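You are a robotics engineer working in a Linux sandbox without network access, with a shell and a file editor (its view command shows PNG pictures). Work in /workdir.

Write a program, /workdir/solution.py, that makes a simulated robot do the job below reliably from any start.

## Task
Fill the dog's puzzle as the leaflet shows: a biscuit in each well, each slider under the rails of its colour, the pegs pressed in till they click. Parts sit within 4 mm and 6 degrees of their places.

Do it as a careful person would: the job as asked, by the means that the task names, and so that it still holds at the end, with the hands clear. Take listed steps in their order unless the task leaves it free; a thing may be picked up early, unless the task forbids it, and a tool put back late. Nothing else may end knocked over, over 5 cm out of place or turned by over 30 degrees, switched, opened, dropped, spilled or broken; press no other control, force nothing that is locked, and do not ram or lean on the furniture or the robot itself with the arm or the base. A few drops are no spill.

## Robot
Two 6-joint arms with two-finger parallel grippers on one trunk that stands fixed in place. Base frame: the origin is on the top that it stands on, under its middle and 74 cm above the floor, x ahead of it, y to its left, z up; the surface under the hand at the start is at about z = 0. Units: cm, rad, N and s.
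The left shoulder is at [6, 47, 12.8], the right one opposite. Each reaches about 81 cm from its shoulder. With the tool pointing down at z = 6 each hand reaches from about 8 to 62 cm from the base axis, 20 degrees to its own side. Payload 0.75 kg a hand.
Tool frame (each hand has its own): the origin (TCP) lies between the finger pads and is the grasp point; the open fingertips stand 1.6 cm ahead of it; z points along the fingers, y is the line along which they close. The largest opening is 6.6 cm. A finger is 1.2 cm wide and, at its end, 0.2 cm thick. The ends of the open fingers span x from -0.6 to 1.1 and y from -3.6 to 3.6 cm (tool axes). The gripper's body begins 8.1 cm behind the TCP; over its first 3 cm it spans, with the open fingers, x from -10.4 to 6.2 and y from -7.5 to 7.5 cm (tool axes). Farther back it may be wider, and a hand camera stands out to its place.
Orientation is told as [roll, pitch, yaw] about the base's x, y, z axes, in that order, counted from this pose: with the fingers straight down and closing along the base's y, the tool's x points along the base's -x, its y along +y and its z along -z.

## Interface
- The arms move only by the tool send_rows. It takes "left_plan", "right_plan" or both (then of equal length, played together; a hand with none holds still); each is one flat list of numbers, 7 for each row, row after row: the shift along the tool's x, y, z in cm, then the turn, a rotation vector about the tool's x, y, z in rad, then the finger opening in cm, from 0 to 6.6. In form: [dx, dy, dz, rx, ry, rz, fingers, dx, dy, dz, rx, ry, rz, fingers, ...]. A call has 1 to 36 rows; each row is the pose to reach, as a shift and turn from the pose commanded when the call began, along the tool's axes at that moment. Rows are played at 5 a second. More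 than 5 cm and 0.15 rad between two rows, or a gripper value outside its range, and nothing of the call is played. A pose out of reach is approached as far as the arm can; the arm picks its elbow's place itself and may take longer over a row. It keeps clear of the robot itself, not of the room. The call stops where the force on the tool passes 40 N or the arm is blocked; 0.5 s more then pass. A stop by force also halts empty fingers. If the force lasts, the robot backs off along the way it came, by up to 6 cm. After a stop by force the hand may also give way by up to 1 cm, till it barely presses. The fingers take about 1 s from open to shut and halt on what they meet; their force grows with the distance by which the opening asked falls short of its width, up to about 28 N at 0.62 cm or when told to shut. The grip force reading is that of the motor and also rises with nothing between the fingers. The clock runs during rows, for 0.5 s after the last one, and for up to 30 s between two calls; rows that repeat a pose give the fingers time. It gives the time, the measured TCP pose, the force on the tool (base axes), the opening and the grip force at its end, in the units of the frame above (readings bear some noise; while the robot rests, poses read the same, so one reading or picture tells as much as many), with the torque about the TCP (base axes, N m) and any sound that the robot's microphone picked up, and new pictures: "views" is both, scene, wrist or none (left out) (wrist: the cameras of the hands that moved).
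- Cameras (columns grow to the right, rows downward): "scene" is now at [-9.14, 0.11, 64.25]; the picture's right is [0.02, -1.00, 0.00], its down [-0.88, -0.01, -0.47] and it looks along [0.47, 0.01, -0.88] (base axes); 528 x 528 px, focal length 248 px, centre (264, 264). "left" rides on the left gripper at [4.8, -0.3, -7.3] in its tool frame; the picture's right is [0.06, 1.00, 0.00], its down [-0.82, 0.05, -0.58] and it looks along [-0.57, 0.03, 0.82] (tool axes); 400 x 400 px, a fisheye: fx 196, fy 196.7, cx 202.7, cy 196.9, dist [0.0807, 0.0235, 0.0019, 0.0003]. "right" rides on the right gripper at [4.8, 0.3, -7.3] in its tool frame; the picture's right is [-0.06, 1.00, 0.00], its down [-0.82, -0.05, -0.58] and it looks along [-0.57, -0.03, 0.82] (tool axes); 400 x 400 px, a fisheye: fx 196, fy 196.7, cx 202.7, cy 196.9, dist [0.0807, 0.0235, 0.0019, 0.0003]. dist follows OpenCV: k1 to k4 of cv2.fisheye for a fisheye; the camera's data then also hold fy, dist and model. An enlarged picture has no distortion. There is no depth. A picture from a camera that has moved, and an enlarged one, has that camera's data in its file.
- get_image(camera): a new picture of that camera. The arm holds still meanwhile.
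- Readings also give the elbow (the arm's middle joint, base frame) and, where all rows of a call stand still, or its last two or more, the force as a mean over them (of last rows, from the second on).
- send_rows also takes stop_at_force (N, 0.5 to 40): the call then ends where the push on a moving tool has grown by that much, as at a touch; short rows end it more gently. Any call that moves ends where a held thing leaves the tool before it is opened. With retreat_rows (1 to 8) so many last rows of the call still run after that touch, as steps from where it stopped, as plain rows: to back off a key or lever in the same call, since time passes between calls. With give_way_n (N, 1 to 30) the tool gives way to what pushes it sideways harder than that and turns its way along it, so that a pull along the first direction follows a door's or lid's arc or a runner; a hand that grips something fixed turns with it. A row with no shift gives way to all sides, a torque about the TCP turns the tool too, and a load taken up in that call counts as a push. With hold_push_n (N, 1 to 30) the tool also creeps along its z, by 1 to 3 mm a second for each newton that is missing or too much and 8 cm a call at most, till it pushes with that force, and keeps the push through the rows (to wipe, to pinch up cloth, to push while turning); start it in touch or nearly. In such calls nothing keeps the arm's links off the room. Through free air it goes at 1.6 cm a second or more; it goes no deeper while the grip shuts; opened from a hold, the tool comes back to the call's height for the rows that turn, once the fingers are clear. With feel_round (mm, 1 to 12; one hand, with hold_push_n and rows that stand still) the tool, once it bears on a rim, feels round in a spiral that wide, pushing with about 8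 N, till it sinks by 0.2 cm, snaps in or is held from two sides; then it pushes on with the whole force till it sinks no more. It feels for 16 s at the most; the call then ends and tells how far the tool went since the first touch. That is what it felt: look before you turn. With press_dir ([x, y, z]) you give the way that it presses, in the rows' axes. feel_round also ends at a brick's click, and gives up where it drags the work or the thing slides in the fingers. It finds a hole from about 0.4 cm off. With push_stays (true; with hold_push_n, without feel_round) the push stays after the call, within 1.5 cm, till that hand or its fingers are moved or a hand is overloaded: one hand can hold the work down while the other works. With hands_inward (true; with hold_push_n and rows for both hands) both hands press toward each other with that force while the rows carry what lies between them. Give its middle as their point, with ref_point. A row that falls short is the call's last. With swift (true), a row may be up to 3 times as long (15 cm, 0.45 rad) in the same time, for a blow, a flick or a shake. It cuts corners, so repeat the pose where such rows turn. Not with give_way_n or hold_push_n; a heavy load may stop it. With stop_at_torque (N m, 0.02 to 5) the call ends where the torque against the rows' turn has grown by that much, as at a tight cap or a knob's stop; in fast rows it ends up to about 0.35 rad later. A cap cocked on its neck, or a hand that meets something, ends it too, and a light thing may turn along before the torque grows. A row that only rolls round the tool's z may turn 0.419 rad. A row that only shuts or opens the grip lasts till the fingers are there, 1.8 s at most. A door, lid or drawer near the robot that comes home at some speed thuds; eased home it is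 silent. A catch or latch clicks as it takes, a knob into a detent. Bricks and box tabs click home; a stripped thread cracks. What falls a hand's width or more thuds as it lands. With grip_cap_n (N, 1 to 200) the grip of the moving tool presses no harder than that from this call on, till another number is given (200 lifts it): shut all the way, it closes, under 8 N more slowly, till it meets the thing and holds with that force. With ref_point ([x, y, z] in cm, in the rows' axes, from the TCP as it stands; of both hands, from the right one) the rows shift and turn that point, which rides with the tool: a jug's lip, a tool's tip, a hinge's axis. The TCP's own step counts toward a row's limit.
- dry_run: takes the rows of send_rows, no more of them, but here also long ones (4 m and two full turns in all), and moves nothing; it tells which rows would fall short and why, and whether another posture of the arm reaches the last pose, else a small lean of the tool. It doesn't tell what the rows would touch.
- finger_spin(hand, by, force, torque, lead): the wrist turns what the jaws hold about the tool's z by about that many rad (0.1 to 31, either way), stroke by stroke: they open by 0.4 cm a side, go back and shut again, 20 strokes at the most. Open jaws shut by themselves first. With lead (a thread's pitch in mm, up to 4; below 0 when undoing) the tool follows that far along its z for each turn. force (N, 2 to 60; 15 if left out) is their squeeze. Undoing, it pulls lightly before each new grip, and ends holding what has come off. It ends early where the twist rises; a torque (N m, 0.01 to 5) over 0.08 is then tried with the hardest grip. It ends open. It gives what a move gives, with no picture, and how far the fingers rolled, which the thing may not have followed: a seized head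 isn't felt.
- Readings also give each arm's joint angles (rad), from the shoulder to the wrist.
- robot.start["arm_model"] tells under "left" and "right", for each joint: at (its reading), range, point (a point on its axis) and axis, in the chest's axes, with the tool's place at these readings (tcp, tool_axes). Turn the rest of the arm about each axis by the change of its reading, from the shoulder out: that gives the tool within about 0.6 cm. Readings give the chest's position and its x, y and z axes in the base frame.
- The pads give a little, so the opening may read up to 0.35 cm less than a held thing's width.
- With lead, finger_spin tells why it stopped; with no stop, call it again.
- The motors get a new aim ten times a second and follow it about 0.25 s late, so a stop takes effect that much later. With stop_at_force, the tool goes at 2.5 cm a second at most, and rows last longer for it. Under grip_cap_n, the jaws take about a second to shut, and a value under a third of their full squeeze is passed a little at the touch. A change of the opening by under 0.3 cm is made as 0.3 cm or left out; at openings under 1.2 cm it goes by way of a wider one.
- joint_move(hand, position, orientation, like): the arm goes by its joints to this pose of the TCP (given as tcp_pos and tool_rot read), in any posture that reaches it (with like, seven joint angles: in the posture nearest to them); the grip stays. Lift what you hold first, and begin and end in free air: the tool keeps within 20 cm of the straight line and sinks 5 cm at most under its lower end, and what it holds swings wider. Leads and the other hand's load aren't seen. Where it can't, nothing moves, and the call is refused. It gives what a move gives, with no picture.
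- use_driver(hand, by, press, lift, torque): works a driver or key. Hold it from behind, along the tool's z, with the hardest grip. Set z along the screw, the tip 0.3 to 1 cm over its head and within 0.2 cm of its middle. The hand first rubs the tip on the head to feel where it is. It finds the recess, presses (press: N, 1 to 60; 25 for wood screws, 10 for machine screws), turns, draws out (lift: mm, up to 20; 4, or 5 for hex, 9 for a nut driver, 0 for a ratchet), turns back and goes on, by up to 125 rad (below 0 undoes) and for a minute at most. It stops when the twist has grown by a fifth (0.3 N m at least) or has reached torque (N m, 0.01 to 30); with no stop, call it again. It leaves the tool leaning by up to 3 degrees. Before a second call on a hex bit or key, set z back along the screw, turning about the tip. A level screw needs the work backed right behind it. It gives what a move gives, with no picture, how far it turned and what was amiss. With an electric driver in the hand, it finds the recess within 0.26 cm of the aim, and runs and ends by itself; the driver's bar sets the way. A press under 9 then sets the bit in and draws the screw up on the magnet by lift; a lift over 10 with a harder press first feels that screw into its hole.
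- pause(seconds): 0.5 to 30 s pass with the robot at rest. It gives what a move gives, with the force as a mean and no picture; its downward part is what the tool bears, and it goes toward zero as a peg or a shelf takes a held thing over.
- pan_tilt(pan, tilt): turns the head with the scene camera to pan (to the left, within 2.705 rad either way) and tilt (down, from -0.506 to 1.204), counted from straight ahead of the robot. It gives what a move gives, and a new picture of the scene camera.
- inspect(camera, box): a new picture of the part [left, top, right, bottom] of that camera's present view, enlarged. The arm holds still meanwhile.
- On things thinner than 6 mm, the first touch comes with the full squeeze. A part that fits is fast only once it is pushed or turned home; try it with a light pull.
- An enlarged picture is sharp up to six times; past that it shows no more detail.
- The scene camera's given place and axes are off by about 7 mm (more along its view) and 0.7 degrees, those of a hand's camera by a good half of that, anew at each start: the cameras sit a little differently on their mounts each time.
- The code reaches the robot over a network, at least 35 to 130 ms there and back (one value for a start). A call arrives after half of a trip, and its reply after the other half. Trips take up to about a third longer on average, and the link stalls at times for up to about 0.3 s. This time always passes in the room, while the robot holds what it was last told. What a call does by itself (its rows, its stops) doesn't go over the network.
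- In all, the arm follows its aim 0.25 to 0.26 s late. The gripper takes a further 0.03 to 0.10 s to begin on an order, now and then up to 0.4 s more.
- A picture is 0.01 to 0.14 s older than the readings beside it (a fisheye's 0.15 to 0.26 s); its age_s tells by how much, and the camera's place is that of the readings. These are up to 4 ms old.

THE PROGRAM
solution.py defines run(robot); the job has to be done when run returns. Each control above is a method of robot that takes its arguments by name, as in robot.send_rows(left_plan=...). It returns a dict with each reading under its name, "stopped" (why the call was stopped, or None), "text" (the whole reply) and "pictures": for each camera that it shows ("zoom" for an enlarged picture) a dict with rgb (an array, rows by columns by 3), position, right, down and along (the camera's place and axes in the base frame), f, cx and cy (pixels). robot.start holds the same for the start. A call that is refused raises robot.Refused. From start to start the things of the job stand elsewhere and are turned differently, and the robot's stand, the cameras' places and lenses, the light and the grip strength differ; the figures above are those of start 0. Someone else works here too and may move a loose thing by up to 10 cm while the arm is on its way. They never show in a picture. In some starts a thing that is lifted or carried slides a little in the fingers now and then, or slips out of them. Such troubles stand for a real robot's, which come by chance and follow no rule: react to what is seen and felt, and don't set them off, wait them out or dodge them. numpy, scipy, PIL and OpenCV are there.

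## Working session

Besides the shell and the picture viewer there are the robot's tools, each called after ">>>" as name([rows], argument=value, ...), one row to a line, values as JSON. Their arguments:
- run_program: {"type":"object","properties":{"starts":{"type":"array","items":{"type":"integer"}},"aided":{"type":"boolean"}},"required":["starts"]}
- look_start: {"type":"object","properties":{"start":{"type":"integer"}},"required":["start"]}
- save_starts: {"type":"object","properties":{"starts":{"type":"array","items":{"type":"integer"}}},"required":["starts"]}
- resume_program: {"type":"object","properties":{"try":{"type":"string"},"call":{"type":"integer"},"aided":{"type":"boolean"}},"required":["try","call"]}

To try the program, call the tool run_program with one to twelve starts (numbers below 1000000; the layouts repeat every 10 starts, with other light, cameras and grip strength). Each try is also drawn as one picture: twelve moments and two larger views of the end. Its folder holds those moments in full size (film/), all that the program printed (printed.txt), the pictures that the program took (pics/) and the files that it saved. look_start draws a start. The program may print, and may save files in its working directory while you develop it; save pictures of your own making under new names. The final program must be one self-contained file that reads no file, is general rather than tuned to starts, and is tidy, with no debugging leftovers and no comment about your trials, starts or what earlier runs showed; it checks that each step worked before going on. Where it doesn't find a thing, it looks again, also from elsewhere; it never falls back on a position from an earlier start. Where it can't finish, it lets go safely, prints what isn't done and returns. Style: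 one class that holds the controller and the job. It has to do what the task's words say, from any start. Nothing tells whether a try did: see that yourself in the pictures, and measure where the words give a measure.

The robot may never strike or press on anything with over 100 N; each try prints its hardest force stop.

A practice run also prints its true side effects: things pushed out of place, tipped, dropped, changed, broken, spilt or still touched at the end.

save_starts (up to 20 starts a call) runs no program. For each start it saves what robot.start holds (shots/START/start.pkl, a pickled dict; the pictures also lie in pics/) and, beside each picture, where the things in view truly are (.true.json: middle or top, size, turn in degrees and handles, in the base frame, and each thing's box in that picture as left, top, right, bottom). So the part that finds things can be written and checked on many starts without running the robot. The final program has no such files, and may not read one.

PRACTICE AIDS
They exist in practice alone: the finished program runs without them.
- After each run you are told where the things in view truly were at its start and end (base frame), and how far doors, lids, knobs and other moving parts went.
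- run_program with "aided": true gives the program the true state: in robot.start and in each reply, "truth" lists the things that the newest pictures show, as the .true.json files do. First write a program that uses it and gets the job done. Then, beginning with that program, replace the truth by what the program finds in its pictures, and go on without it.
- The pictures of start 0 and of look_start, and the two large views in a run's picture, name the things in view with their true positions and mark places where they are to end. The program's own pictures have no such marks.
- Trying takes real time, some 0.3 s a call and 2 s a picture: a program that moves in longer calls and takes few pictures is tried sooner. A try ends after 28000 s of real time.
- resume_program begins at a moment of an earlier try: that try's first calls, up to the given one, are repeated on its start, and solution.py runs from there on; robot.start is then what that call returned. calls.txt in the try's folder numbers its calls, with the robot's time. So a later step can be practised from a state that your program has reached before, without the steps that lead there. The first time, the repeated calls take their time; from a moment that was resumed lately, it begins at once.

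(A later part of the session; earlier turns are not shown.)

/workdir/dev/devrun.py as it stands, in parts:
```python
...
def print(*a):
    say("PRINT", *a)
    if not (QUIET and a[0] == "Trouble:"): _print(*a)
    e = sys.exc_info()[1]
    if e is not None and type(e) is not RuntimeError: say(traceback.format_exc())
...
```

```bash
cd /workdir; cat dev/p1_geom.py dev/p2_shapes.py
```

```text
"""Fill the dog's puzzle: biscuits into the wells, sliders under their rails, pegs into the holes.

Lengths are in cm, angles in rad, poses are 4 x 4 matrices.
"""
from itertools import product
from types import SimpleNamespace

import cv2
import numpy as np
from scipy.linalg import block_diag
from scipy.spatial import ConvexHull
from scipy.spatial.transform import Rotation

inv = np.linalg.inv
norm = np.linalg.norm


# ---------------------------------------------------------------- poses

def shift(x=0.0, y=0.0, z=0.0):
    pose = np.eye(4)
    pose[:3, 3] = x, y, z
    return pose


def turn(x=0.0, y=0.0, z=0.0):
    pose = np.eye(4)
    pose[:3, :3] = cv2.Rodrigues(np.array([x, y, z], float))[0]
    return pose


def flat(x, y, z, yaw):
    return shift(x, y, z) @ turn(z=yaw)


def apply(pose, points):
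    return np.asarray(points, float) @ pose[:3, :3].T + pose[:3, 3]


def unit(vectors):
    return vectors / np.maximum(norm(vectors, axis=-1, keepdims=True), 1e-9)


def yaw_of(pose):
    return np.arctan2(pose[1, 0] - pose[0, 1], pose[0, 0] + pose[1, 1])


def azimuth(vector):
    return np.arctan2(vector[1], vector[0])


def wrap(angle, period=2 * np.pi):
    return (angle + period / 2) % period - period / 2


def gap(pose, other):
    """The shift and the rotation vector, in world axes, that lead from other to pose."""
    spin = Rotation.from_matrix(pose[:3, :3] @ other[:3, :3].T).as_rotvec()
    return np.r_[pose[:3, 3] - other[:3, 3], spin]


def nudged(pose, step):
    """The pose shifted by step[:3] and turned about its origin by step[3:], in world axes."""
    moved = turn(*step[3:]) @ pose
    moved[:3, 3] = pose[:3, 3] + step[:3]
    return moved


# ---------------------------------------------------------------- cameras

def camera_pose(picture):
    axes = np.array([picture["right"], picture["down"], picture["along"]], float).T
    pose = shift(*picture["position"])
    pose[:3, :3] = Rotation.from_matrix(axes).as_matrix()
    return pose


def fisheye_radius(angle, dist):
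    return angle * np.polyval([*dist[::-1], 1.0], angle ** 2)


def project(picture, points):
    """Array coordinates (column, row) of points given in the camera's axes."""
    f = np.array([picture["f"], picture.get("fy", picture["f"])])
    centre = np.array([picture["cx"], picture["cy"]]) - 0.5
    if "dist" not in picture:
        return points[..., :2] / np.maximum(points[..., 2:], 1e-3) * f + centre
    off_axis = np.maximum(norm(points[..., :2], axis=-1, keepdims=True), 1e-9)
    angle = np.arctan2(off_axis, points[..., 2:])
    return points[..., :2] / off_axis * fisheye_radius(angle, picture["dist"]) * f + centre


def rays_of(picture, pixels):
    """Unit directions in the camera's axes of array coordinates (column, row)."""
    f = np.array([picture["f"], picture.get("fy", picture["f"])])
    plane = (np.asarray(pixels, float) + 0.5 - [picture["cx"], picture["cy"]]) / f
    radius = norm(plane, axis=-1, keepdims=True)
    if "dist" in picture:
        table = np.linspace(0, 1.6, 400)
        angle = np.interp(radius, fisheye_radius(table, picture["dist"]), table)
    else:
        angle = np.arctan(radius)
    return np.concatenate([unit(plane) * np.sin(angle), np.cos(angle)], axis=-1)


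def sample(image, pixels):
    """Bilinear samples of a float32 image at an (n, m, 2) array of coordinates."""
    return cv2.remap(image, pixels.astype(np.float32), None, cv2.INTER_LINEAR,
                     borderMode=cv2.BORDER_REPLICATE)


def in_frame(picture, pixels, margin=3):
    rows, columns = picture["rgb"].shape[:2]
    inside = (pixels >= margin).all(-1) & (pixels < [columns - margin, rows - margin]).all(-1)
    if "dist" in picture:
        inside &= norm(pixels - [picture["cx"], picture["cy"]], axis=-1) < 1.15 * picture["f"]
    return inside


# ---------------------------------------------------------------- solids

def solid(corners, paint, spacing=0.2):
    """A convex solid: its bounding planes, and points along its edges with the two faces there."""
    corners = np.asarray(corners, float)
    hull = ConvexHull(corners)
    normals = hull.equations[:, :3]
    marks = []
    for face, (triangle, neighbours) in enumerate(zip(hull.simplices, hull.neighbors)):
        for k, other in enumerate(neighbours):
            if other > face and normals[face] @ normals[other] < 1 - 1e-6:
                a, b = corners[np.delete(triangle, k)]
                count = max(1, round(norm(b - a) / spacing))
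                marks += [np.r_[a + (b - a) * (i + 0.5) / count, (b - a) / count, normals[face], normals[other]]
                          for i in range(count)]
    middle = (corners.min(0) + corners.max(0)) / 2
    return SimpleNamespace(paint=paint, planes=np.unique(hull.equations.round(6) + 0.0, axis=0), corners=corners,
                           marks=np.array(marks), middle=middle, radius=norm(corners - middle, axis=1).max())


def block(xs, ys, zs, paint, spacing=0.2):
    return solid([(x, y, z) for x in xs for y in ys for z in zs], paint, spacing)


def lathe(profile, paint, x=0.0, y=0.0, sides=32):
    """A convex solid of revolution about an upright axis; the profile lists (radius, height)."""
    angles = np.arange(sides) * 2 * np.pi / sides
    return solid([(x + r * np.cos(a), y + r * np.sin(a), z) for r, z in profile for a in angles], paint)


def middle_of(shape):
    corners = np.concatenate([body.corners for body in shape])
    return (corners.min(0) + corners.max(0)) / 2


def foot_of(shape, pose):
    """The height of a shape's lowest point in this pose."""
    return min(apply(pose, body.corners)[:, 2].min() for body in shape)


def room_between(one, other):
    """About how far two things are apart; below zero if they overlap."""
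    least = np.inf
    for a, b in ((one, other), (other, one)):
        points = apply(inv(b.pose) @ a.pose, np.concatenate([body.marks[:, :3] for body in a.shape]))
        least = min(least, *((points @ body.planes[:, :3].T + body.planes[:, 3]).max(1).min() for body in b.shape))
    return least


def entry_depths(body, eye, directions):
    """How far each ray from the eye runs till it enters a solid (infinite if it misses)."""
    depths = np.full(len(directions), np.inf)
    to_middle = body.middle - eye
    near = np.flatnonzero((directions @ to_middle) ** 2 > to_middle @ to_middle - body.radius ** 2)
    if len(near):
        slope = directions[near] @ body.planes[:, :3].T
        slope[np.abs(slope) < 1e-9] = 1e-9
        cross = -(body.planes[:, :3] @ eye + body.planes[:, 3]) / slope
        enter = np.where(slope < 0, cross, -np.inf).max(1)
        leave = np.where(slope > 0, cross, np.inf).min(1)
        depths[near] = np.where((enter < leave) & (enter > 0), enter, np.inf)
    return depths


def cast(things, eye, directions):
    """For rays from the eye: depth of the first hit, index of the thing and of the paint (-1 if none)."""
    depth = np.full(len(directions), np.inf)
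    owner = np.full(len(directions), -1)
    paint = np.full(len(directions), -1)
    for index, thing in enumerate(things):
        local_eye = apply(inv(thing.pose), eye)
        local = directions @ thing.pose[:3, :3]
        for body in thing.shape:
            hit = entry_depths(body, local_eye, local)
            closer = hit < depth
            depth[closer], owner[closer], paint[closer] = hit[closer], index, body.paint
    return depth, owner, paint


# ---------------------------------------------------------------- the things of the job

RED, YELLOW, BLUE, GREEN, WOOD, TRAY, BAKE, WHITE, BLACK, TABLE = range(10)
COLOURS = {RED: "red", YELLOW: "yellow", BLUE: "blue", GREEN: "green"}
TABLE_COLOUR = (148, 117, 75)
PAINTS = {  # the spread of each paint's tint, and its colours from deep shade to full light
    RED: (0.20, [(46, 3, 2), (79, 6, 4), (117, 13, 8), (157, 25, 18), (190, 55, 45)]),
    YELLOW: (0.16, [(56, 35, 2), (106, 71, 6), (149, 106, 13), (181, 137, 25), (235, 190, 55)]),
    BLUE: (0.22, [(2, 7, 29), (6, 18, 52), (13, 35, 85), (27, 56, 118), (60, 95, 175)]),
    GREEN: (0.22, [(5, 26, 4), (12, 47, 10), (22, 74, 20), (40, 105, 38), (75, 145, 70)]),
    WOOD: (0.10, [(22, 8, 3), (55, 25, 8), (94, 51, 20), (118, 69, 32), (165, 110, 70)]),
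    TRAY: (0.08, [(18, 20, 19), (33, 37, 37), (49, 54, 56), (75, 82, 86)]),
    BAKE: (0.07, [(55, 34, 9), (77, 49, 16), (135, 95, 45), (184, 139, 72), (245, 198, 115)]),
    WHITE: (0.08, [(70, 63, 52), (146, 133, 112), (204, 193, 174), (255, 250, 240)]),
    BLACK: (0.10, [(0, 0, 0), (7, 5, 4), (11, 9, 7), (25, 22, 18)]),
    TABLE: (0.07, [(70, 50, 26), (99, 73, 40), (145, 112, 68), (177, 144, 96), (220, 182, 130)]),
}

# The puzzle's frame has y along its two channels. Each half of a channel is a bay with a well, rails and a hole.
BAYS = [(1, 1), (-1, 1), (1, -1), (-1, -1)]
HALF_BOARD = np.array([8.5, 13.5])
CHANNEL_X, WELL_Y, HOLE_Y, ENTRY_Y = 4.0, 3.6, 7.72, 10.0
TRAY_TOP, WELL_FLOOR, HOLE_FLOOR, CHANNEL_FLOOR, RIDGE_TOP, RAIL_TOP = 0.9, 0.7, 0.7, 2.4, 3.06, 3.5


def board_shape(paints):
    """The puzzle with rails of these paints, bay by bay; wells and holes are drawn as dark patches."""
    (half_x, half_y), patch = HALF_BOARD, (CHANNEL_FLOOR, CHANNEL_FLOOR + 0.01)
    base, ridge = (0, CHANNEL_FLOOR), (CHANNEL_FLOOR - 0.01, RIDGE_TOP)
    shape = [block((-7, 7), (-0.6, 0.6), ridge, WOOD, 0.4)]
    shape += [block((-half_x, half_x), ys, base, WOOD, 0.4) for ys in ((-half_y, -6), (-1.2, 1.2), (6, half_y))]
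    shape += [block(xs, (-6, 6), base, WOOD, 0.4) for xs in ((-half_x, -5.44), (-2.56, 2.56), (5.44, half_x))]
    shape += [block(xs, (-half_y, half_y), ridge, WOOD, 0.4) for xs in ((-half_x, -6.4), (-1.6, 1.6), (6.4, half_x))]
    for (side, end), paint in zip(BAYS, paints):
        x = side * CHANNEL_X
        shape += [block((x + k * 1.85, x + k * 3.15), (end * 0.6, end * 6.3), (3.08, RAIL_TOP), paint) for k in (1, -1)]
        shape.append(block((x - 1.44, x + 1.44), (end * 1.2, end * 6.0), patch, BLACK))
        shape.append(lathe([(0.96, z) for z in patch], BLACK, x, end * HOLE_Y))
    return shape


def slider_shape(paint):
    plate = [(i * x, j * y, z) for x, y in ((2.98, 2.04), (2.73, 2.29)) for i in (1, -1) for j in (1, -1) for z in (0, 0.58)]
    return [solid(plate, paint), lathe([(1.1, 0.58), (1.1, 2.68), (0.78, 3.0)], paint)]


def biscuit_shape():
    waist = [(x, j * y, z) for x in (-1.55, 1.55) for j in (1, -1)
             for y, z in ((0.43, 0.05), (0.58, 0.15), (0.58, 1.09), (0.43, 1.24))]
    return [solid(waist, BAKE)] + [lathe([(0.54, 0), (0.54, 1.2), (0.46, 1.28)], BAKE, x, y, 20)
                                   for x in (-1.555, 1.555) for y in (-0.475, 0.475)]


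def peg_shape():
    return [lathe([(0.75, 0), (0.9, 0.15), (0.9, 3.46)], WHITE),
            lathe([(1.22, 3.46), (1.35, 3.62), (1.35, 4.8), (0.93, 5.22)], WHITE)]


def jaw_shapes(opening, sections, paint, spacing):
    """A solid on each jaw, through cross sections (z, least x, greatest x, inner y, outer y) in the tool frame."""
    return [solid([(x, side * (opening / 2 + y), z) for z, *bounds in sections for x in bounds[:2] for y in bounds[2:]],
                  paint, spacing) for side in (1, -1)]


def finger_shape(opening):
    return jaw_shapes(opening, [(1.6, -0.16, 0.85, -0.015, 0.145), (-3.8, -2.1, 1.92, 0.535, 2.565)], BLACK, 0.2)


def palm_shape(opening):
    sections = [(-3.6, -2.5, 2.2, 0.45, 2.6), (-4.6, -3, 3, 0.5, 2.9), (-5.8, -3, 3.1, 0.5, 3), (-8.1, -2.2, 2.2, 0.6, 3)]
    return jaw_shapes(opening, sections, BLACK, 5) + [block((-3, 2.6), (-7.5, 7.5), (-11, -7.7), BLACK, 5)]


def thing(shape, pose, **facts):
    return SimpleNamespace(shape=shape, pose=pose, **facts)


def centre_of(part):
    return apply(part.pose, middle_of(part.shape))


def is_toppled(part):
    return part.pose[2, 2] < 0.7


def yaws(attitude, span, count):
    return [turn(z=span * k / count) @ attitude for k in range(count)]


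SHAPES = {BAKE: biscuit_shape(), WHITE: peg_shape(), **{paint: slider_shape(paint) for paint in COLOURS}}
SLAB = [block(*np.outer(HALF_BOARD, (-1, 1)), (0, RIDGE_TOP), WOOD, 5)]
SOCKET = [lathe([(1.8, 0), (1.8, 1.2)], TRAY)]
HAND_BODY = block((-10.4, 6.2), (-7.5, 7.5), (-11.1, -8.1), BLACK, 1)
KINDS = {BAKE: "biscuit", **dict.fromkeys(COLOURS, "slider"), WHITE: "peg"}
PLACES = {"biscuit": (WELL_Y, WELL_FLOOR), "slider": (WELL_Y, CHANNEL_FLOOR), "peg": (HOLE_Y, HOLE_FLOOR)}
ATTITUDES = {  # the ways in which a part can rest, upright first
    "biscuit": [yaws(np.eye(4), np.pi, 18), yaws(turn(x=np.pi / 2), np.pi, 18)],
    "slider": [yaws(np.eye(4), np.pi, 18), yaws(turn(x=2.09), 2 * np.pi, 24), yaws(turn(y=2.3), 2 * np.pi, 24)],
    "peg": [[np.eye(4)], yaws(turn(y=1.44), 2 * np.pi, 24)],
}
```

```bash
cd /workdir; cat dev/p3_vision.py dev/p4_arm.py; cat dev/devrun.py dev/xdrop.py dev/relook.py dev/sum.sh dev/ctx.sh
```

```text
# ---------------------------------------------------------------- colours

def paint_table(gloss):
    """For each of 64^3 colours, how well it fits each paint in some light or shade, with this much white added."""
    levels = np.sqrt(np.maximum((np.arange(64, dtype=np.float32) * 4 + 2) ** 2 - gloss ** 2, 0))
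    logs = np.log(np.stack(np.meshgrid(levels, levels, levels, indexing="ij"), -1) + 10)
    light = logs.mean(-1)
    tint = logs - light[..., None]
    table = np.zeros((64, 64, 64, len(PAINTS)), np.float32)
    for paint, (spread, shades) in PAINTS.items():
        known = np.log(np.array(shades) + 10.0)
        known_light = known.mean(1)
        due = np.stack([np.interp(light, known_light, channel - known_light) for channel in known.T], -1)
        beyond = light - np.clip(light, known_light[0], known_light[-1])
        distance = ((tint - due) ** 2).sum(-1) / spread ** 2 + beyond ** 2 / 0.02
        table[..., paint] = 1 / (1 + distance / 4) ** 3
    return table


MATT = paint_table(0)
GLOSSY = np.max([paint_table(gloss) for gloss in np.linspace(0, 14, 20) ** 2], axis=0)


def develop(picture, gains):
    """Adds to a picture its balanced colours and, for each paint, maps of where it is and where gloss may hide it."""
    colours = cv2.GaussianBlur(picture["rgb"].astype(np.float32), (0, 0), 0.6) * np.float32(gains)
    index = tuple(np.minimum(colours / 4, 63).astype(int).transpose(2, 0, 1))
    maps, glossy = (np.ascontiguousarray(table[index].transpose(2, 0, 1)) for table in (MATT, GLOSSY))
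    maps /= maps.sum(0) + 0.02
    maps[BLACK] = -0.9 * np.log(colours.mean(-1) + 10)
    return dict(picture, colours=colours, maps=maps, glossy=0.7 * glossy / (glossy + 0.1))


def table_gains(picture):
    """Colour gains that give the table, the commonest warm surface in view, its usual colour."""
    pixels = picture["rgb"][::3, ::3].reshape(-1, 3).astype(float) + 4
    red, blue = np.log(pixels[:, 0] / pixels[:, 1]), np.log(pixels[:, 2] / pixels[:, 1])
    warm = (np.abs(red - 0.24) < 0.18) & (np.abs(blue + 0.48) < 0.22) & (pixels[:, 1] > 50)
    if warm.sum() < 200:
        return np.ones(3)
    return np.array(TABLE_COLOUR) / (np.median(pixels[warm], axis=0) - 4)


def pixel_grid(picture, stride):
    rows, columns = picture["rgb"].shape[:2]
    pixels = np.stack(np.meshgrid(np.arange(0, columns, stride), np.arange(0, rows, stride)), -1).reshape(-1, 2)
    return pixels[in_frame(picture, pixels)]


def render(picture, camera, things, stride):
    """A grid of pixels with their rays (world axes) and the depth, thing and paint that each should show."""
    pixels = pixel_grid(picture, stride)
    rays = rays_of(picture, pixels) @ camera[:3, :3].T
    return (pixels, rays, *cast(things, camera[:3, 3], rays))


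# ---------------------------------------------------------------- fitting shapes to pictures

def outline(picture, camera, movers, others):
    """The visible points on the silhouettes of the movers, with what the fit needs to know of each."""
    eye = camera[:3, 3]
    found = []
    for index, thing in enumerate(movers):
        local_eye = apply(inv(thing.pose), eye)
        for body in thing.shape:
            point, step, first, second = np.split(body.marks, 4, axis=1)
            view = local_eye - point
            rim = (view * first).sum(1) * (view * second).sum(1) < 0
            outward = unit(np.cross(step, view))
            outward *= np.sign((outward * (first + second)).sum(1, keepdims=True))
            labels = np.tile([index, body.paint], (len(point), 1))
            found.append(np.c_[labels, point, apply(thing.pose, point), step @ thing.pose[:3, :3].T,
                               outward @ thing.pose[:3, :3].T][rim])
    found = np.concatenate(found)
    to_camera = inv(camera)
    found = found[in_frame(picture, project(picture, apply(to_camera, found[:, 5:8])), 5)]
    owner, paint = found[:, 0].astype(int), found[:, 1].astype(int)
    local, world, step, outward = np.split(found[:, 2:], 4, axis=1)
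    distance = norm(world - eye, axis=1)
    margin = (2.0 * distance / picture["f"])[:, None] * outward
    depth, _, behind = cast(movers + others, eye, unit(np.r_[world + margin, world - margin] - eye))
    count = len(world)
    clear = (depth[:count] > distance - 0.1) & (behind[:count] != paint) & (behind[count:] == paint)
    pixel = project(picture, apply(to_camera, world))
    along = project(picture, apply(to_camera, world + step)) - pixel
    normal = unit(along[:, ::-1] * [1, -1])
    normal *= np.sign((normal * (project(picture, apply(to_camera, world + margin)) - pixel)).sum(1, keepdims=True))
    foot = (local[:, 2] < 0.16) & (paint != WHITE) & (paint != BLACK)  # such an edge blends into its shadow
    weight = np.clip(norm(along, axis=1) / 5, 0.05, 1.0) * np.where(foot, 0.2 * (paint != WOOD), 1)
    return SimpleNamespace(owner=owner[clear], paint=paint[clear], local=local[clear], pixel=pixel[clear],
                           normal=normal[clear], weight=weight[clear])


def find_edges(picture, rim, reach):
    """Along each outline point's normal: where its paint ends, and how plain that edge is (0 to 1)."""
    offsets = np.arange(-reach - 3, reach + 3.1, 0.5)
    spots = rim.pixel[:, None] + offsets[:, None] * rim.normal[:, None]
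    colours = sample(picture["colours"], spots)
    like = np.zeros((2, *spots.shape[:2]), np.float32)
    for paint in np.unique(rim.paint):
        like[:, rim.paint == paint] = [sample(picture[key][paint], spots[rim.paint == paint]) for key in ("maps", "glossy")]
    count = len(offsets) - 12
    inside = sum(like[..., k:k + count] for k in (0, 1, 2, 3)) / 4
    outside = sum(like[..., k:k + count] for k in (9, 10, 11, 12)) / 4
    slope = norm(colours[:, 7:7 + count] - colours[:, 5:5 + count], axis=2)
    plain = np.clip((inside - outside).max(0), 0, 1) * np.minimum(slope / 8, 1)
    middle = offsets[6:6 + count]
    peak = np.zeros_like(slope, bool)
    peak[:, 1:-1] = (slope[:, 1:-1] >= slope[:, :-2]) & (slope[:, 1:-1] > slope[:, 2:])
    score = peak * plain * np.sqrt(slope) / (1 + (middle / reach) ** 2)
    best = np.clip(score.argmax(1), 1, count - 2)
    row = np.arange(len(best))
    before, top, after = (slope[row, best + k] for k in (-1, 0, 1))
    fine = np.clip(0.25 * (after - before) / np.maximum(2 * top - before - after, 1e-3), -0.5, 0.5)
    return rim.pixel + (middle[best] + fine)[:, None] * rim.normal, (plain * peak)[row, best]


def riding(camera, riders):
    return [thing(rider.shape, camera @ rider.pose) for rider in riders]


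def fit(picture, camera, camera_slack, things, slacks, riders=(), reaches=(8, 4, 2.5)):
    """Moves the camera and the things till their outlines lie on the edges in the picture.

    A slack gives, as a spread for each of three shifts and three turns in world axes, how far a pose may be
    from its first guess; or it gives such changes as the columns of a matrix.
    Riders, posed in the camera's axes, only hide what is behind them.
    Returns the poses, how much of each outline should show, and the share of that which was found.
    """
    guesses = [camera] + [item.pose for item in things]
    freedom = block_diag(*(np.diag(slack) if np.ndim(slack) == 1 else slack for slack in (camera_slack, *slacks)))
    freedom = freedom[:, freedom.any(0)]
    used = np.zeros(freedom.shape[1])
    poses = list(guesses)
    expected = matched = np.zeros(len(things))
    for reach in reaches:
        movers = [thing(item.shape, pose) for item, pose in zip(things, poses[1:])]
        rim = outline(picture, poses[0], movers, riding(poses[0], riders))
        if not len(rim.pixel):
            break
        edges, plain = find_edges(picture, rim, reach)
        trust = np.clip((plain - 0.1) / 0.3, 0, 1) * rim.weight
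        for tolerance in np.geomspace(reach, max(0.6, reach / 5), 4):
            own = np.array(poses[1:])[rim.owner]
            world = np.einsum("nij,nj->ni", own[:, :3, :3], rim.local) + own[:, :3, 3]
            probes = world[:, None] + np.r_[np.zeros((1, 3)), 0.01 * np.eye(3)]
            across = ((project(picture, apply(inv(poses[0]), probes)) - edges[:, None]) * rim.normal[:, None]).sum(2)
            miss, slope = across[:, 0], (across[:, 1:] - across[:, :1]) / 0.01
            rows = np.zeros((len(world), len(poses), 6))
            rows[:, 0] = -np.c_[slope, np.cross(world - poses[0][:3, 3], slope)]
            rows[np.arange(len(world)), rim.owner + 1] = np.c_[slope, np.cross(world - own[:, :3, 3], slope)]
            rows = rows.reshape(len(world), -1) @ freedom
            weights = trust / (1 + (miss / tolerance) ** 2) ** 2
            used -= np.linalg.solve(rows.T @ (rows * weights[:, None]) + np.eye(len(used)), rows.T @ (weights * miss) + used)
            poses = [nudged(guess, step) for guess, step in zip(guesses, (freedom @ used).reshape(-1, 6))]
        expected = np.bincount(rim.owner, rim.weight, len(things))
        matched = np.bincount(rim.owner, trust * (np.abs(miss) < 1.5), len(things))
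    return SimpleNamespace(camera=poses[0], poses=poses[1:], expected=expected, share=matched / (expected + 1))


def aim(picture, camera, things, riders, span):
    """Turns the camera, by up to span about each axis, till the things' paints fall on their colours."""
    _, rays, _, owner, paint = render(picture, camera, things + riding(camera, riders), 7)
    useful = (owner >= 0) & (owner < len(things)) & (paint != BLACK)
    rays, paint = rays[useful] @ camera[:3, :3], paint[useful]
    if len(paint) < 20:
        return camera
    weights = 1 / np.sqrt(np.bincount(paint)[paint] + 20.0)
    soft = np.array([cv2.blur(layer, (5, 5)) for layer in picture["maps"]])
    size = np.array(soft.shape[:0:-1]) - 1

    def score(angles):
        column, row = np.clip(project(picture, rays @ turn(*angles)[:3, :3]), 0, size).round().astype(int).T
        return soft[paint, row, column] @ weights

    best = np.zeros(3)
    for stride, count, rolls in ((0.025, int(span / 0.025), (0,)), (0.012, 1, (-3, -1.5, 0, 1.5, 3)), (0.006, 1, (-2, 0, 2))):
        grid = range(-count, count + 1)
        best = max((best + stride * np.array([a, b, c]) for a in grid for b in grid for c in rolls), key=score)
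    return camera @ turn(*best)


# ---------------------------------------------------------------- searching the scene picture

def ground_point(picture, camera, pixel, height):
    ray = camera[:3, :3] @ rays_of(picture, pixel)
    return camera[:3, 3] + ray * (height - camera[2, 3]) / ray[2]


def patches(like, least):
    """The convex outlines of a map's regions of at least so many pixels."""
    mask = cv2.morphologyEx(np.uint8(cv2.blur(like, (5, 5)) > 0.5), cv2.MORPH_OPEN, np.ones((5, 5)))
    regions = cv2.findContours(mask, cv2.RETR_EXTERNAL, cv2.CHAIN_APPROX_SIMPLE)[0]
    return [cv2.convexHull(region) for region in regions if cv2.contourArea(region) > least]


def silhouette(picture, camera, item, corner, side):
    """A square mask, from this corner of the picture on, of the pixels that the thing covers."""
    mask = np.zeros((side, side), np.uint8)
    for body in item.shape:
        pixels = project(picture, apply(inv(camera) @ item.pose, body.corners)) - corner
        cv2.fillConvexPoly(mask, cv2.convexHull(np.int32(pixels * 16)), 1, shift=4)
    return mask


def peaks(like, width, least):
    """The pixels at which a map, blurred over this width, peaks above the least value; the highest first."""
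    soft = cv2.blur(cv2.blur(like, (width, width)), (width, width))
    rows, columns = np.nonzero((soft > least) & (soft >= cv2.dilate(soft, np.ones((width, width)))))
    return np.c_[columns, rows][np.argsort(-soft[rows, columns])]


def best_match(picture, camera, like, pixel, shape, attitudes, level):
    """The pose, in one of the attitudes on a top at this level, in which a shape stands out best near a pixel.

    Returns how well it stands out in the map (0 to 1, less for a toppled shape), and that pose.
    """
    middle = middle_of(shape)
    scale = picture["f"] / (ground_point(picture, camera, pixel, level) - camera[:3, 3]).dot(camera[:3, 2])
    radius = 1.3 * scale * max(norm(body.corners - middle, axis=1).max() for body in shape)
    half, play = int(radius) + 6, int(radius / 3)
    window = cv2.getRectSubPix(like, (2 * (half + play) + 1,) * 2, tuple(map(float, pixel)))
    best = (-1.0, None)
    for attitude in attitudes:
        centre = apply(attitude, middle)
        height = level + centre[2] - foot_of(shape, attitude)
        pose = shift(*(ground_point(picture, camera, pixel, height) - centre)) @ attitude
        mask = silhouette(picture, camera, thing(shape, pose), pixel - half, 2 * half + 1)
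        ring = cv2.dilate(mask, np.ones((9, 9))) - mask
        response = cv2.matchTemplate(window, np.float32(mask / mask.sum() - ring / ring.sum()), cv2.TM_CCORR)
        _, score, _, offset = cv2.minMaxLoc(response * (1 if attitude[2, 2] > 0.7 else 0.85))
        if score > best[0]:
            best = score, shift(*(ground_point(picture, camera, pixel + offset - play, height) - centre)) @ attitude
    return best


# ---------------------------------------------------------------- kinematics

JOINTS = [0, 1, 3, 4, 5, 6]
FINGERS_DOWN = turn(y=np.pi)


def hand_pose(place, yaw, tilt=0.0):
    """A tool pose with the fingers down, leaning away from the hand's camera by the tilt."""
    return flat(*place, yaw) @ turn(y=-tilt) @ FINGERS_DOWN


def chain_of(start, side):
    model = start["arm_model"][side]
    chest = np.array(start["chest position"])
    tool = shift(*(chest + model["tcp"]))
    tool[:3, :3] = Rotation.from_matrix(np.array(model["tool_axes"]).T).as_matrix()
    return SimpleNamespace(angles=np.array(model["at"])[JOINTS], limits=np.array(model["range"])[JOINTS], tool=tool,
                           points=np.array(model["point"])[JOINTS] + chest, axes=unit(np.array(model["axis"])[JOINTS]))


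def forward(chain, angles):
    """The tool's pose at these joint angles, and how it shifts and turns with each of them."""
    link = np.eye(4)
    points, axes = np.zeros((2, 6, 3))
    for k, (point, axis, change) in enumerate(zip(chain.points, chain.axes, angles - chain.angles)):
        points[k], axes[k] = apply(link, point), link[:3, :3] @ axis
        link = link @ shift(*point) @ turn(*(axis * change)) @ shift(*-point)
    pose = link @ chain.tool
    return pose, np.c_[np.cross(axes, pose[:3, 3] - points), axes].T


def elbow_at(chain, angles):
    swing, lean = (turn(*(chain.axes[k] * (angles - chain.angles)[k])) for k in (0, 1))
    return chain.points[1] + apply(swing @ lean, chain.points[2] - chain.points[1])


def inverse(chain, pose, angles):
    """The joint angles, near the given ones, that bring the tool to the pose; None if there are none."""
    for _ in range(40):
        here, jacobian = forward(chain, angles)
        step = np.linalg.lstsq(jacobian, gap(pose, here), rcond=None)[0]
        angles = angles + step * min(1.0, 0.3 / max(np.abs(step).max(), 1e-9))
        if np.abs(step).max() < 1e-4:
            return angles
    return None


def between(start, end, longest, widest):
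    """Evenly spaced poses after start up to end, no farther apart than the given shift and turn."""
    change = gap(end, start)
    count = max(1, int(np.ceil(max(norm(change[:3]) / longest, norm(change[3:]) / widest))))
    return [nudged(start, change * k / count) for k in range(1, count + 1)]


def error_terms(chain, angles):
    """How the usual flaws of an arm (joint zeros, sag, its stand) each move the tool off its reading."""
    pose, jacobian = forward(chain, angles)
    sag = jacobian[:, 1:5] * jacobian[2, 1:5] / 50
    stand = np.r_[np.cross(np.eye(3), pose[:3, 3] - chain.points[0]).T, np.eye(3)]
    return np.c_[0.035 * jacobian, 0.02 * sag, np.eye(6, 3), 0.012 * stand]


def lag_scale(chain, angles):
    """The joints' friction here against its usual value; the shoulder's grows with the arm's reach."""
    reach = abs(forward(chain, angles)[1][2, 1])
    return np.array([1, (reach + 10) / 45, 1, 1, 1, 1])


import pickle, traceback, time, os, sys
np.set_printoptions(precision=2, suppress=True, linewidth=220)
LOG = open('log.txt', 'w', buffering=1)
_print = print
QUIET = True
def say(*a): _print(*a, file=LOG)
def print(*a):
    say("PRINT", *a)
    if not (QUIET and a[0] == "Trouble:"): _print(*a)
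    e = sys.exc_info()[1]
    if e is not None and type(e) is not RuntimeError: say(traceback.format_exc())
class Spy:
    def __init__(s, robot): s.r = robot; s.start = robot.start; s.Refused = robot.Refused; s.n = 0; s.truth = robot.start.get('truth'); s.t = 0; s.calls = []; s.pics = 0
    def __getattr__(s, name):
        def call(**k):
            r = getattr(s.r, name)(**k); s.n += 1; s.t = r.get('t', s.t); s.pics += len(r.get('pictures') or {})
            if r.get('pictures') and r.get('truth'): s.truth = r['truth']
            extra = {a: b for a, b in r.items() if not a.startswith(('left', 'right', 'chest', 'head', 'stopped in')) and a not in ('t', 'text', 'pictures', 'truth', 'taken') and b}
            if extra and name != 'dry_run': say(f'  #{s.n} t={s.t} {name}', extra)
            s.calls.append((name, k, {a: b for a, b in r.items() if a not in ('pictures', 'truth')}))
            return r
        return call
class Dev(PuzzleFiller):
    k = 0
    def F(s, arm): return np.array(s.reply.get(arm.side + "_mean force", s.reply[arm.side + "_wrist_force"]))
    def rel(s, pose):
        p = inv(s.board.pose) @ pose
        return f'{p[:3,3]} yaw {np.degrees(wrap(yaw_of(p)-np.pi/2,np.pi)):.1f} lean {np.degrees(p[:2,2]).round(1)}' + ('' if p[2, 2] > .7 else f' TOPPLED {p[:3,2]}')
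    def true_rel(s, part, pose):
        T = s.robot.truth or []
        bd = [t for t in T if 'dog' in t['name']]
        if bd: s.tb = flat(*bd[0]['centre'][:2], 0, wrap(np.radians(bd[0]['yaw'] + 90), np.pi))
        c = [t for t in T if part.kind in t['name'] and 'board' not in t['name']]
        if not c or not hasattr(s, 'tb'): return ''
        want = apply(inv(s.board.pose), apply(pose, middle_of(part.shape)))
        t = min(c, key=lambda t: norm(apply(inv(s.tb), t['centre']) - want)); p = apply(inv(s.tb), t['centre'])
        return f" | est-true {want-p} z {t['foot_top_z']} tyaw {np.degrees(wrap(np.radians(t['yaw'])-yaw_of(s.tb)-np.pi/2,np.pi)):.0f} tilt {t['tilt']}"
    def photo(s, arm):
        s.raw = super().photo(arm); return s.raw
    def state(s, **more): return pickle.dumps(dict({k: v for k, v in vars(s).items() if k in 'arms board parts bays scene_camera trays sockets misses wall stops grasps sounds'.split()}, **more))
    def draw(s, items, camera, riders, name):
        picture = s.view.picture
        rim = outline(picture, camera, items, riding(camera, riders[:1]))
        im = cv2.resize((255 * (picture['colours'].clip(0, 255) / 255.) ** .7).astype('uint8'), None, fx=1.5, fy=1.5, interpolation=cv2.INTER_CUBIC)
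        if len(rim.pixel):
            e, pl = find_edges(picture, rim, 2.5)
            for (u, v), ok in zip(rim.pixel, pl > .25): cv2.circle(im, (int(((u + .5) * 1.5 - .5) * 16), int(((v + .5) * 1.5 - .5) * 16)), 10, (0, 255, 0) if ok else (255, 0, 255), -1, cv2.LINE_AA, 4)
        cv2.imwrite(name, im[..., ::-1])
    def look(s, arm, target=None, **kw):
        before = s.tool(arm); state = s.state(arm=arm, target=target)
        out = super().look(arm, target, **kw); s.k += 1
        picture, found, near, riders = s.last_look; g = gap(s.tool(arm), before)
        msg = f'look {s.k} #{s.robot.n} {arm.side} corr {g[:3]} {np.degrees(g[3:]).round(1)} all {found.share@found.expected/max(1,found.expected.sum()):.2f}/{found.expected.sum():.0f} brd {found.share[0]:.2f}'
        items = [s.bare_board()] + near[1:] if target and target.kind == 'biscuit' else list(near)
        if arm.load:
            w = s.tool(arm) @ arm.load.pose; p = arm.load.pose; items.append(thing(arm.load.shape, w))
            msg += f' | load {arm.load.share:.2f} w={arm.width} hand {p[:3,3]} {np.degrees(np.arctan2(-p[0,2],-p[2,2])):.1f} at {s.rel(w)}' + s.true_rel(arm.load, w)
        if target: msg += f' | {target.kind} {target.share:.2f} at {s.rel(target.pose)}' + s.true_rel(target, target.pose); items.append(target)
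        say(msg); s.draw(items, s.view.camera, riders, f'look{s.k:03d}.jpg')
        with open(f'look{s.k:03d}.pkl', 'wb') as f: pickle.dump(dict(raw=s.raw, state=state, truth=s.robot.truth), f)
        return out
    def measure(s, part, likely, *a):
        out = super().measure(part, likely, *a)
        if out and not hasattr(part, 'grip') or out and all(arm.load is not part for arm in s.arms): say('  UNLIKELY', part.kind)
        if len(likely[0]) > 3:
            say(f'  identify {part.kind} {part.share:.2f} at {s.rel(part.pose)}' + s.true_rel(part, part.pose)); s.draw([part], s.view.camera, s.view.blinds, f'look{s.k:03d}b.jpg')
        return out
    def overview(s, *a):
        p = super().overview(*a); s.k += 1; cv2.imwrite(f'view{s.k:03d}.jpg', p['rgb'][..., ::-1])
        with open(f'view{s.k:03d}.pkl', 'wb') as f: pickle.dump(dict(raw={a: b for a, b in p.items() if a not in ('maps', 'colours', 'glossy')}, state=s.state(), truth=s.robot.truth), f)
        return p
    def survey(s, *a):
        super().survey(*a); say(f'survey {s.k} #{s.robot.n} board', s.board.pose[:2, 3], round(np.degrees(yaw_of(s.board.pose)), 1), 'wall', s.wall, 'seated', sum(bool(p.bay) for p in s.parts), ' | '.join(f"{p.kind[0]}{p.paint if p.paint<4 else ''} {p.score:.2f} {apply(inv(s.board.pose),p.pose[:3,3]).round(1)}{'' if p.pose[2,2]>.9 else ' lying'}" for p in s.parts if not p.bay))
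    def settle(s, arm, goal, tolerance):
        n = s.robot.n; m = super().settle(arm, goal, tolerance)
        if s.robot.n > n: say(f'  settle {s.robot.n-n} left {m[:3]} {np.degrees(m[3:]).round(1)}')
        return m
    def move(s, arm, *goals, **kw):
        super().move(arm, *goals, **kw); m = gap(s.tool(arm), goals[-1])
        say(f'  move #{s.robot.n} {arm.side[0]} {"T" if kw.get("touching") else ""} to {apply(inv(s.board.pose), goals[-1][:3,3]) if s.board else ""} off {m[:3]} {np.degrees(m[3:]).round(1)} F {s.F(arm).round(0)} lag {(s.lag(arm)*1000).round(0)}' + (f' load {apply(inv(s.board.pose), s.load_pose(arm)[:3,3])} w {arm.width}' if arm.load else ''))
    def grip(s, arm, *a):
        super().grip(arm, *a); say(f'  grip {np.round(a,2)} -> {arm.width} {s.reply[arm.side+"_gripper_force"]}')
    def press(s, arm, force, *a):
        out = super().press(arm, force, *a); say(f'  press {force} -> {s.rel(s.tool(arm) @ (arm.load.pose if arm.load else np.eye(4)))} F {s.F(arm).round(1)} w {arm.width}'); return out
    def plan_grasp(s, arm, part, bay):
        g = super().plan_grasp(arm, part, bay); t = part.pose @ g.hold
        say(f'== pick {part.kind} t={s.robot.t} #{s.robot.n} {"direct" if g.direct else "INDIRECT"} z-axis {t[:3,2]} y-axis {t[:3,1]} open {g.opening:.2f} room {s.room_for(thing(finger_shape(g.opening) + [HAND_BODY], t), part):.2f}'); return g
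    def shows(s, picture, camera, part):
        ok = super().shows(picture, camera, part)
        if not ok: say('  NOT SHOWN', part.kind, s.rel(part.pose))
        return ok
    def command(s, arm, pose):
        b = arm.read; t = s.robot.t; super().command(arm, pose); say(f'  command #{s.robot.n} moved {gap(arm.read, b)[:3]} in {s.robot.t-t:.1f}s F {s.F(arm).round(0)}')
    def measure_load(s, part):
        t = part.taken; super().measure_load(part)
        if part.taken is not t: say('  LOOSE FIT', gap(part.taken, t)[:3], np.degrees(gap(part.taken, t)[3:]).round(1))
    def put_down(s, arm): say('== put down'); super().put_down(arm)
def run(robot):
    spy = Spy(robot); t0 = time.time()
    try: Dev(spy).run()
    except Exception: say(traceback.format_exc()); _print(traceback.format_exc()[-300:])
    say('elbow max y', max(r['left_elbow'][1] for n, k, r in spy.calls if 'left_elbow' in r))
    say('end', spy.n, 'calls', spy.pics, 'pictures', spy.t, 's; real', round(time.time() - t0), 'cpu', round(time.process_time()))
    pickle.dump(spy.calls, open('calls.pkl', 'wb'))


class Dropper(Dev):
    plan_of = None
    def place(s, arm, part, bay):
        n = s.count[part.kind] = s.count.get(part.kind, -1) + 1
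        s.armed = n in s.when[part.kind]
        try: super().place(arm, part, bay)
        finally: s.armed = False
    def travel(s, arm, goal):
        s.fire = bool(getattr(s, 'armed', False) and arm.load); s.armed = False
        try: super().travel(arm, goal)
        finally: s.fire = False
    def send(s, arm, poses, **o):
        if getattr(s, 'fire', False):
            s.fire = False; k = s.rng.integers(1, len(poses) + 1)
            super().send(arm, poses[:k]); load, arm.load = arm.load, None
            arm.opening = min(6.6, arm.width + .8); super().send(arm, [arm.aim] * 2); arm.opening = 0; arm.load = load
            say(f'== DROP {load.kind} #{s.robot.n} at', apply(inv(s.board.pose), s.load_pose(arm)[:3, 3]))
            poses = poses[k - 1:] + [poses[-1]] * 4
        return super().send(arm, poses, **o)
def run(robot):
    spy = Spy(robot); t0 = time.time(); s = Dropper(spy)
    s.rng = np.random.default_rng(int(abs(robot.start['pictures']['scene']['position'][0]) * 1e4) + SEED); s.count = {}
    s.when = {k: set(s.rng.choice(5, n, replace=False)) for k, n in DROPS.items()}
    try: s.run()
    except Exception: say(traceback.format_exc()); _print(traceback.format_exc()[-300:])
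    say('end', spy.n, 'calls', spy.pics, 'pictures', spy.t, 's; real', round(time.time() - t0), 'cpu', round(time.process_time()))
    pickle.dump(spy.calls, open('calls.pkl', 'wb'))
SEED = 0
DROPS = dict(biscuit=2, slider=2, peg=2)
exec(open('dev/load.py').read())
import io,os,builtins
src=open('dev/devrun.py').read().replace("open('log.txt', 'w', buffering=1)","sys.stdout"); exec(src); print=builtins.print
def restore(f):
    d=pickle.load(open(f,'rb')); st=pickle.loads(d['state']); n=f.split('start')[1].split('/')[0]
    s=Dev.__new__(Dev); vars(s).update(st); s.robot=NS(n=0,t=0,truth=d['truth'],get_image=lambda camera:{'pictures':{camera:d['raw']}})
    for b in s.bays: b.clicked=getattr(b,'clicked',False); b.presses=0
    for a in getattr(s,"arms",[]):
        if a.load and hasattr(a.load,'grip'): a.load.grip.firm=getattr(a.load.grip,'firm',True)
    return s,st,d
def relook(f):
    s,st,d=restore(f); s.k=int(f[-7:-4])-1; cwd=os.getcwd(); os.makedirs('/tmp/re',exist_ok=True); os.chdir('/tmp/re')
    try: s.look(st['arm'],st['target'])
    finally: os.chdir(cwd)
    return s
if __name__=='__main__':
    for k in sys.argv[2:]: relook(f'runs/{sys.argv[1]}/look{int(k):03d}.pkl')
#!/bin/bash
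# short digest of runs
for d in "$@"; do echo "### $d"; grep -E "^(PRINT|end|elbow|Traceback|[A-Za-z]*Error)|NOT SHOWN|LOOSE|UNLIKELY|INDIRECT|held up|thud|identify|== put|== DROP" $d/log.txt | cut -c1-${W:-200} | uniq | head -${N:-25}; echo "snaps $(grep -c snap $d/log.txt) $(grep -m1 -o 'wall [0-9.]*' $d/log.txt)"; done
#!/bin/bash
# ctx.sh run pattern before [nth] [after]
L=runs/$1/log.txt; n=$(grep -n -E "$2" $L | sed -n "${4:-1}p" | cut -d: -f1)
sed -n "$((n-$3>0?n-$3:1)),$((n+${5:-0}))p" $L | sed -E 's/ lag \[[^]]*\]//; s/ +/ /g; s/\[ /[/g' | { if [ -z "$C" ]; then sed -E 's/corr.*\] all/all/'; else cat; fi; } | cut -c1-${W:-230}
```

```bash
cd /workdir; W=220 N=40 dev/sum.sh runs/020_start0 runs/020_start4 runs/020_start8; grep -n "^survey" runs/020_start4/log.txt | cut -c1-330
```

```text
### runs/020_start0
== DROP biscuit #83 at [-3.98 -3.46  7.07]
PRINT Trouble: the biscuit slipped out of the fingers
PRINT Trouble: no loose biscuit is to be seen
Traceback (most recent call last):
LookupError: no loose biscuit is to be seen
PRINT Trouble: no loose biscuit is to be seen
Traceback (most recent call last):
LookupError: no loose biscuit is to be seen
PRINT Not done: 1 of the biscuits.
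PRINT Not done: 4 of the sliders.
PRINT Not done: 4 of the pegs.
end 140 calls 48 pictures 235.4 s; real 184 cpu 21
snaps 0 wall 61.0
### runs/020_start4
PRINT Trouble: the right camera doesn't show the puzzle
== DROP biscuit #101 at [-3.96 -3.67  6.87]
PRINT Trouble: the biscuit slipped out of the fingers
PRINT Trouble: no loose biscuit is to be seen
Traceback (most recent call last):
LookupError: no loose biscuit is to be seen
PRINT Trouble: no loose biscuit is to be seen
Traceback (most recent call last):
LookupError: no loose biscuit is to be seen
PRINT Not done: 1 of the biscuits.
PRINT Not done: 4 of the sliders.
PRINT Not done: 4 of the pegs.
end 158 calls 54 pictures 241.1 s; real 188 cpu 20
snaps 0 wall 61.0
### runs/020_start8
== DROP biscuit #25 at [3.61 2.8  7.3 ]
PRINT Trouble: the biscuit slipped out of the fingers
PRINT Trouble: the biscuit or the puzzle isn't where it should be
  UNLIKELY biscuit
  LOOSE FIT [-0.15 -0.01 -0.08] [  1.1 -17.2  -3.6]
  UNLIKELY biscuit
PRINT Trouble: the biscuit doesn't sit right
  UNLIKELY biscuit
== DROP biscuit #106 at [4.03 3.4  7.06]
PRINT Trouble: the biscuit slipped out of the fingers
  UNLIKELY biscuit
PRINT Trouble: the fingers didn't get the biscuit
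PRINT Trouble: the biscuit doesn't sit right
  UNLIKELY biscuit
PRINT Trouble: the biscuit or the puzzle isn't where it should be
  UNLIKELY biscuit
PRINT Trouble: the biscuit or the puzzle isn't where it should be
  UNLIKELY biscuit
PRINT Trouble: the biscuit or the puzzle isn't where it should be
  UNLIKELY biscuit
PRINT Trouble: the biscuit or the puzzle isn't where it should be
  UNLIKELY biscuit
PRINT Trouble: the biscuit doesn't sit right
  UNLIKELY biscuit
PRINT Trouble: the biscuit or the puzzle isn't where it should be
  UNLIKELY biscuit
PRINT Trouble: the biscuit or the puzzle isn't where it should be
  UNLIKELY biscuit
PRINT Trouble: the biscuit or the puzzle isn't where it should be
  UNLIKELY biscuit
PRINT Trouble: the biscuit or the puzzle isn't where it should be
  UNLIKELY biscuit
PRINT Trouble: the left arm was held up: stopped in row 3 (left hand): the held thing left the tool; the commanded pose is now the measured one
PRINT Trouble: the biscuit or the puzzle isn't where it should be
  #466 t=656.9 send_rows {'stopped': 'stopped in row 21 (right hand): the held thing left the tool; the commanded pose is now the measured one', 'heard': 'thud'}
PRINT Trouble: the right arm was held up: stopped in row 21 (right hand): the held thing left the tool; the commanded pose is now the measured one
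  #473 t=665.3 send_rows {'heard': 'thud'}
  identify biscuit 0.73 at [  9.66 -39.14  -0.01] yaw -72.8 lean [ 0.1 -1.1] | est-true [-0.26 -0.18 -0.07] z [0.0, 1.3] tyaw -72 tilt 0
  identify biscuit 0.34 at [2.81 8.11 2.4 ] yaw 25.4 lean [0. 0.] | est-true [-1.29  4.16 -0.76] z [3.2, 4.5] tyaw 1 tilt 0
PRINT Trouble: the biscuit isn't where it was seen
snaps 0 wall 61.5
5:survey 1 #7 board [25.82 -0.14] -5.0 wall 61.0 seated 0 b 0.52 [ -2.4 -25.2   0.9] | b 0.51 [ -2.6 -35.    0.9] | b 0.49 [ -2.5 -30.1   0.9] | b 0.49 [ -2.3 -20.3   0.9] | s0 0.88 [-7.2 21.4  0.9] | s1 0.83 [-8.1 30.9  0.9] | s2 0.87 [ 1.8 22.2  0.9] | s3 0.88 [ 1.  31.7  0.9] | p 0.75 [  5.5 -23.8   0.9] | p 0.74 [  5.3 -31.8
15:survey 4 #19 board [20.24 -1.91] -2.6 wall 61.0 seated 0 b 0.51 [  2.1 -23.1   0.9] | b 0.51 [  1.8 -28.    0.9] | b 0.51 [  1.5 -32.9   0.9] | b 0.48 [  2.4 -18.2   0.9] | s0 0.89 [-0.8 23.7  0.9] | s1 0.83 [-1.3 33.2  0.9] | s2 0.88 [ 8.2 24.1  0.9] | s3 0.87 [ 7.8 33.7  0.9] | p 0.75 [ 10.  -22.    0.9] | p 0.75 [  9.5 -30
91:survey 24 #108 board [20.21 -1.92] -2.5 wall 61.0 seated 3 s0 0.89 [-0.8 23.7  0.9] | s1 0.83 [-1.2 33.2  0.9] | s2 0.88 [ 8.3 24.1  0.9] | s3 0.87 [ 7.8 33.7  0.9] | p 0.75 [ 10.  -22.    0.9] | p 0.75 [  9.5 -30.    0.9] | p 0.72 [ 16.5 -22.4   0.9] | p 0.68 [ 16.  -30.4   0.9]
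133:survey 35 #138 board [20.21 -1.93] -2.5 wall 61.0 seated 3 s0 0.89 [-0.8 23.7  0.9] | s1 0.83 [-1.2 33.2  0.9] | s2 0.88 [ 8.3 24.1  0.9] | s3 0.87 [ 7.8 33.7  0.9] | p 0.75 [ 10.  -22.    0.9] | p 0.75 [  9.5 -30.    0.9] | p 0.72 [ 16.5 -22.4   0.9] | p 0.68 [ 16.  -30.4   0.9]
```

```bash
cd /workdir; sed -n 1,16p runs/020_start4/log.txt | cut -c1-220; ls runs/020_start4 | head -80; tail -c 1500 runs/020_start4/printed.txt; ls runs/020_start8/*.txt
```

```text
  move #1 l  to  off [-0.07  0.01  0.54] [ 0.1 -1.1  0.1] F [ 4. -1.  2.] lag [ -3. -16.   7.   7.   1.  -3.]
  command #2 moved [ 0.05 -0.03 -0.43] in 0.8s F [ 0. -0.  2.]
  move #3 r  to  off [0.01 0.01 0.43] [ 0.4 -0.9 -0.1] F [4. 1. 2.] lag [ -1. -19.   5.  -4.  -2.  -3.]
  command #4 moved [ 0.02 -0.01 -0.34] in 0.8s F [-1.  0.  1.]
survey 1 #7 board [25.82 -0.14] -5.0 wall 61.0 seated 0 b 0.52 [ -2.4 -25.2   0.9] | b 0.51 [ -2.6 -35.    0.9] | b 0.49 [ -2.5 -30.1   0.9] | b 0.49 [ -2.3 -20.3   0.9] | s0 0.88 [-7.2 21.4  0.9] | s1 0.83 [-8.1 30.9  0
  grip [6.6] -> 6.61 0.0
  move #9 r  to [  7.62 -39.35  20.  ] off [-0.11  0.04 -0.16] [ 0.  -0.1  0.1] F [ 0. -0.  2.] lag [-3.  1. -6.  0.  4. -5.]
  move #11 r  to [  0. -14.  16.] off [-0.02 -0.22 -0.12] [-0.6  0.5  0.1] F [-2. -4. -1.] lag [  6.  -3. -11.   1.  -9.   1.]
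look 2 #12 right corr [0.92 0.13 0.05] [-1.5 -3.2  3.4] all 0.80/386 brd 0.80
  move #13 r  to [-0. -6. 10.] off [-0.17  0.24  0.15] [ 0.3 -0.2 -0. ] F [ 1. -1.  2.] lag [-2. -1.  0.  4. -1. -4.]
look 3 #14 right corr [0. 0. 0.] [0. 0. 0.] all 0.09/481 brd 0.09
PRINT Trouble: the right camera doesn't show the puzzle
  move #15 r  to [  8.43 -39.72  24.18] off [ 0.13 -0.08 -0.03] [0.  0.2 0.2] F [4. 1. 1.] lag [  4. -31.   3.  -5.   2.   9.]
  command #16 moved [-0.06  0.05 -0.07] in 0.8s F [2. 0. 3.]
survey 4 #19 board [20.24 -1.91] -2.6 wall 61.0 seated 0 b 0.51 [  2.1 -23.1   0.9] | b 0.51 [  1.8 -28.    0.9] | b 0.51 [  1.5 -32.9   0.9] | b 0.48 [  2.4 -18.2   0.9] | s0 0.89 [-0.8 23.7  0.9] | s1 0.83 [-1.3 33.2  
  grip [6.6] -> 6.61 0.0
calls.pkl
calls.txt
film
film.png
log.txt
look002.jpg
look002.pkl
look003.jpg
look003.pkl
look005.jpg
look005.pkl
look006.jpg
look006.pkl
look007.jpg
look007.pkl
look008.jpg
look008.pkl
look009.jpg
look009.pkl
look010.jpg
look010.pkl
look011.jpg
look011.pkl
look012.jpg
look012.pkl
look013.jpg
look013.pkl
look014.jpg
look014.pkl
look015.jpg
look015.pkl
look016.jpg
look016.pkl
look017.jpg
look017.pkl
look018.jpg
look018.pkl
look019.jpg
look019.pkl
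look020.jpg
look020.pkl
look021.jpg
look021.pkl
look022.jpg
look022.pkl
look023.jpg
look023.pkl
look025.jpg
look025.pkl
look026.jpg
look026.pkl
look027.jpg
look027.pkl
look028.jpg
look028.pkl
look029.jpg
look029.pkl
look030.jpg
look030.pkl
look031.jpg
look031.pkl
look032.jpg
look032.pkl
look033.jpg
look033.pkl
look034.jpg
look034.pkl
look036.jpg
look036.pkl
look037.jpg
look037.pkl
look038.jpg
look038.pkl
look039.jpg
look039.pkl
look040.jpg
look040.pkl
look041.jpg
look041.pkl
look042.jpg
Not done: 1 of the biscuits.
Not done: 4 of the sliders.
Not done: 4 of the pegs.
runs/020_start8/calls.txt
runs/020_start8/log.txt
runs/020_start8/printed.txt
```

```bash
cd /workdir; python - <<'E'
import cv2,numpy as np,glob
ims=[]
for f in ['runs/020_start4/view024.jpg']+sorted(glob.glob('runs/020_start0/view*.jpg'))[1:2]+sorted(glob.glob('runs/020_start8/view*.jpg'))[1:5]:
    im=cv2.imread(f); print(f,im.shape); h,w=im.shape[:2]; ims.append(im[:, w//3-20:2*w//3+20])
cv2.imwrite('/tmp/m.png',np.vstack([np.hstack(ims[:3]),np.hstack(ims[3:6])]))
E
```

```text
runs/020_start4/view024.jpg (528, 1584, 3)
runs/020_start0/view021.jpg (528, 1584, 3)
runs/020_start8/view006.jpg (528, 1584, 3)
runs/020_start8/view012.jpg (528, 1584, 3)
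runs/020_start8/view020.jpg (528, 1584, 3)
runs/020_start8/view023.jpg (528, 1584, 3)
```

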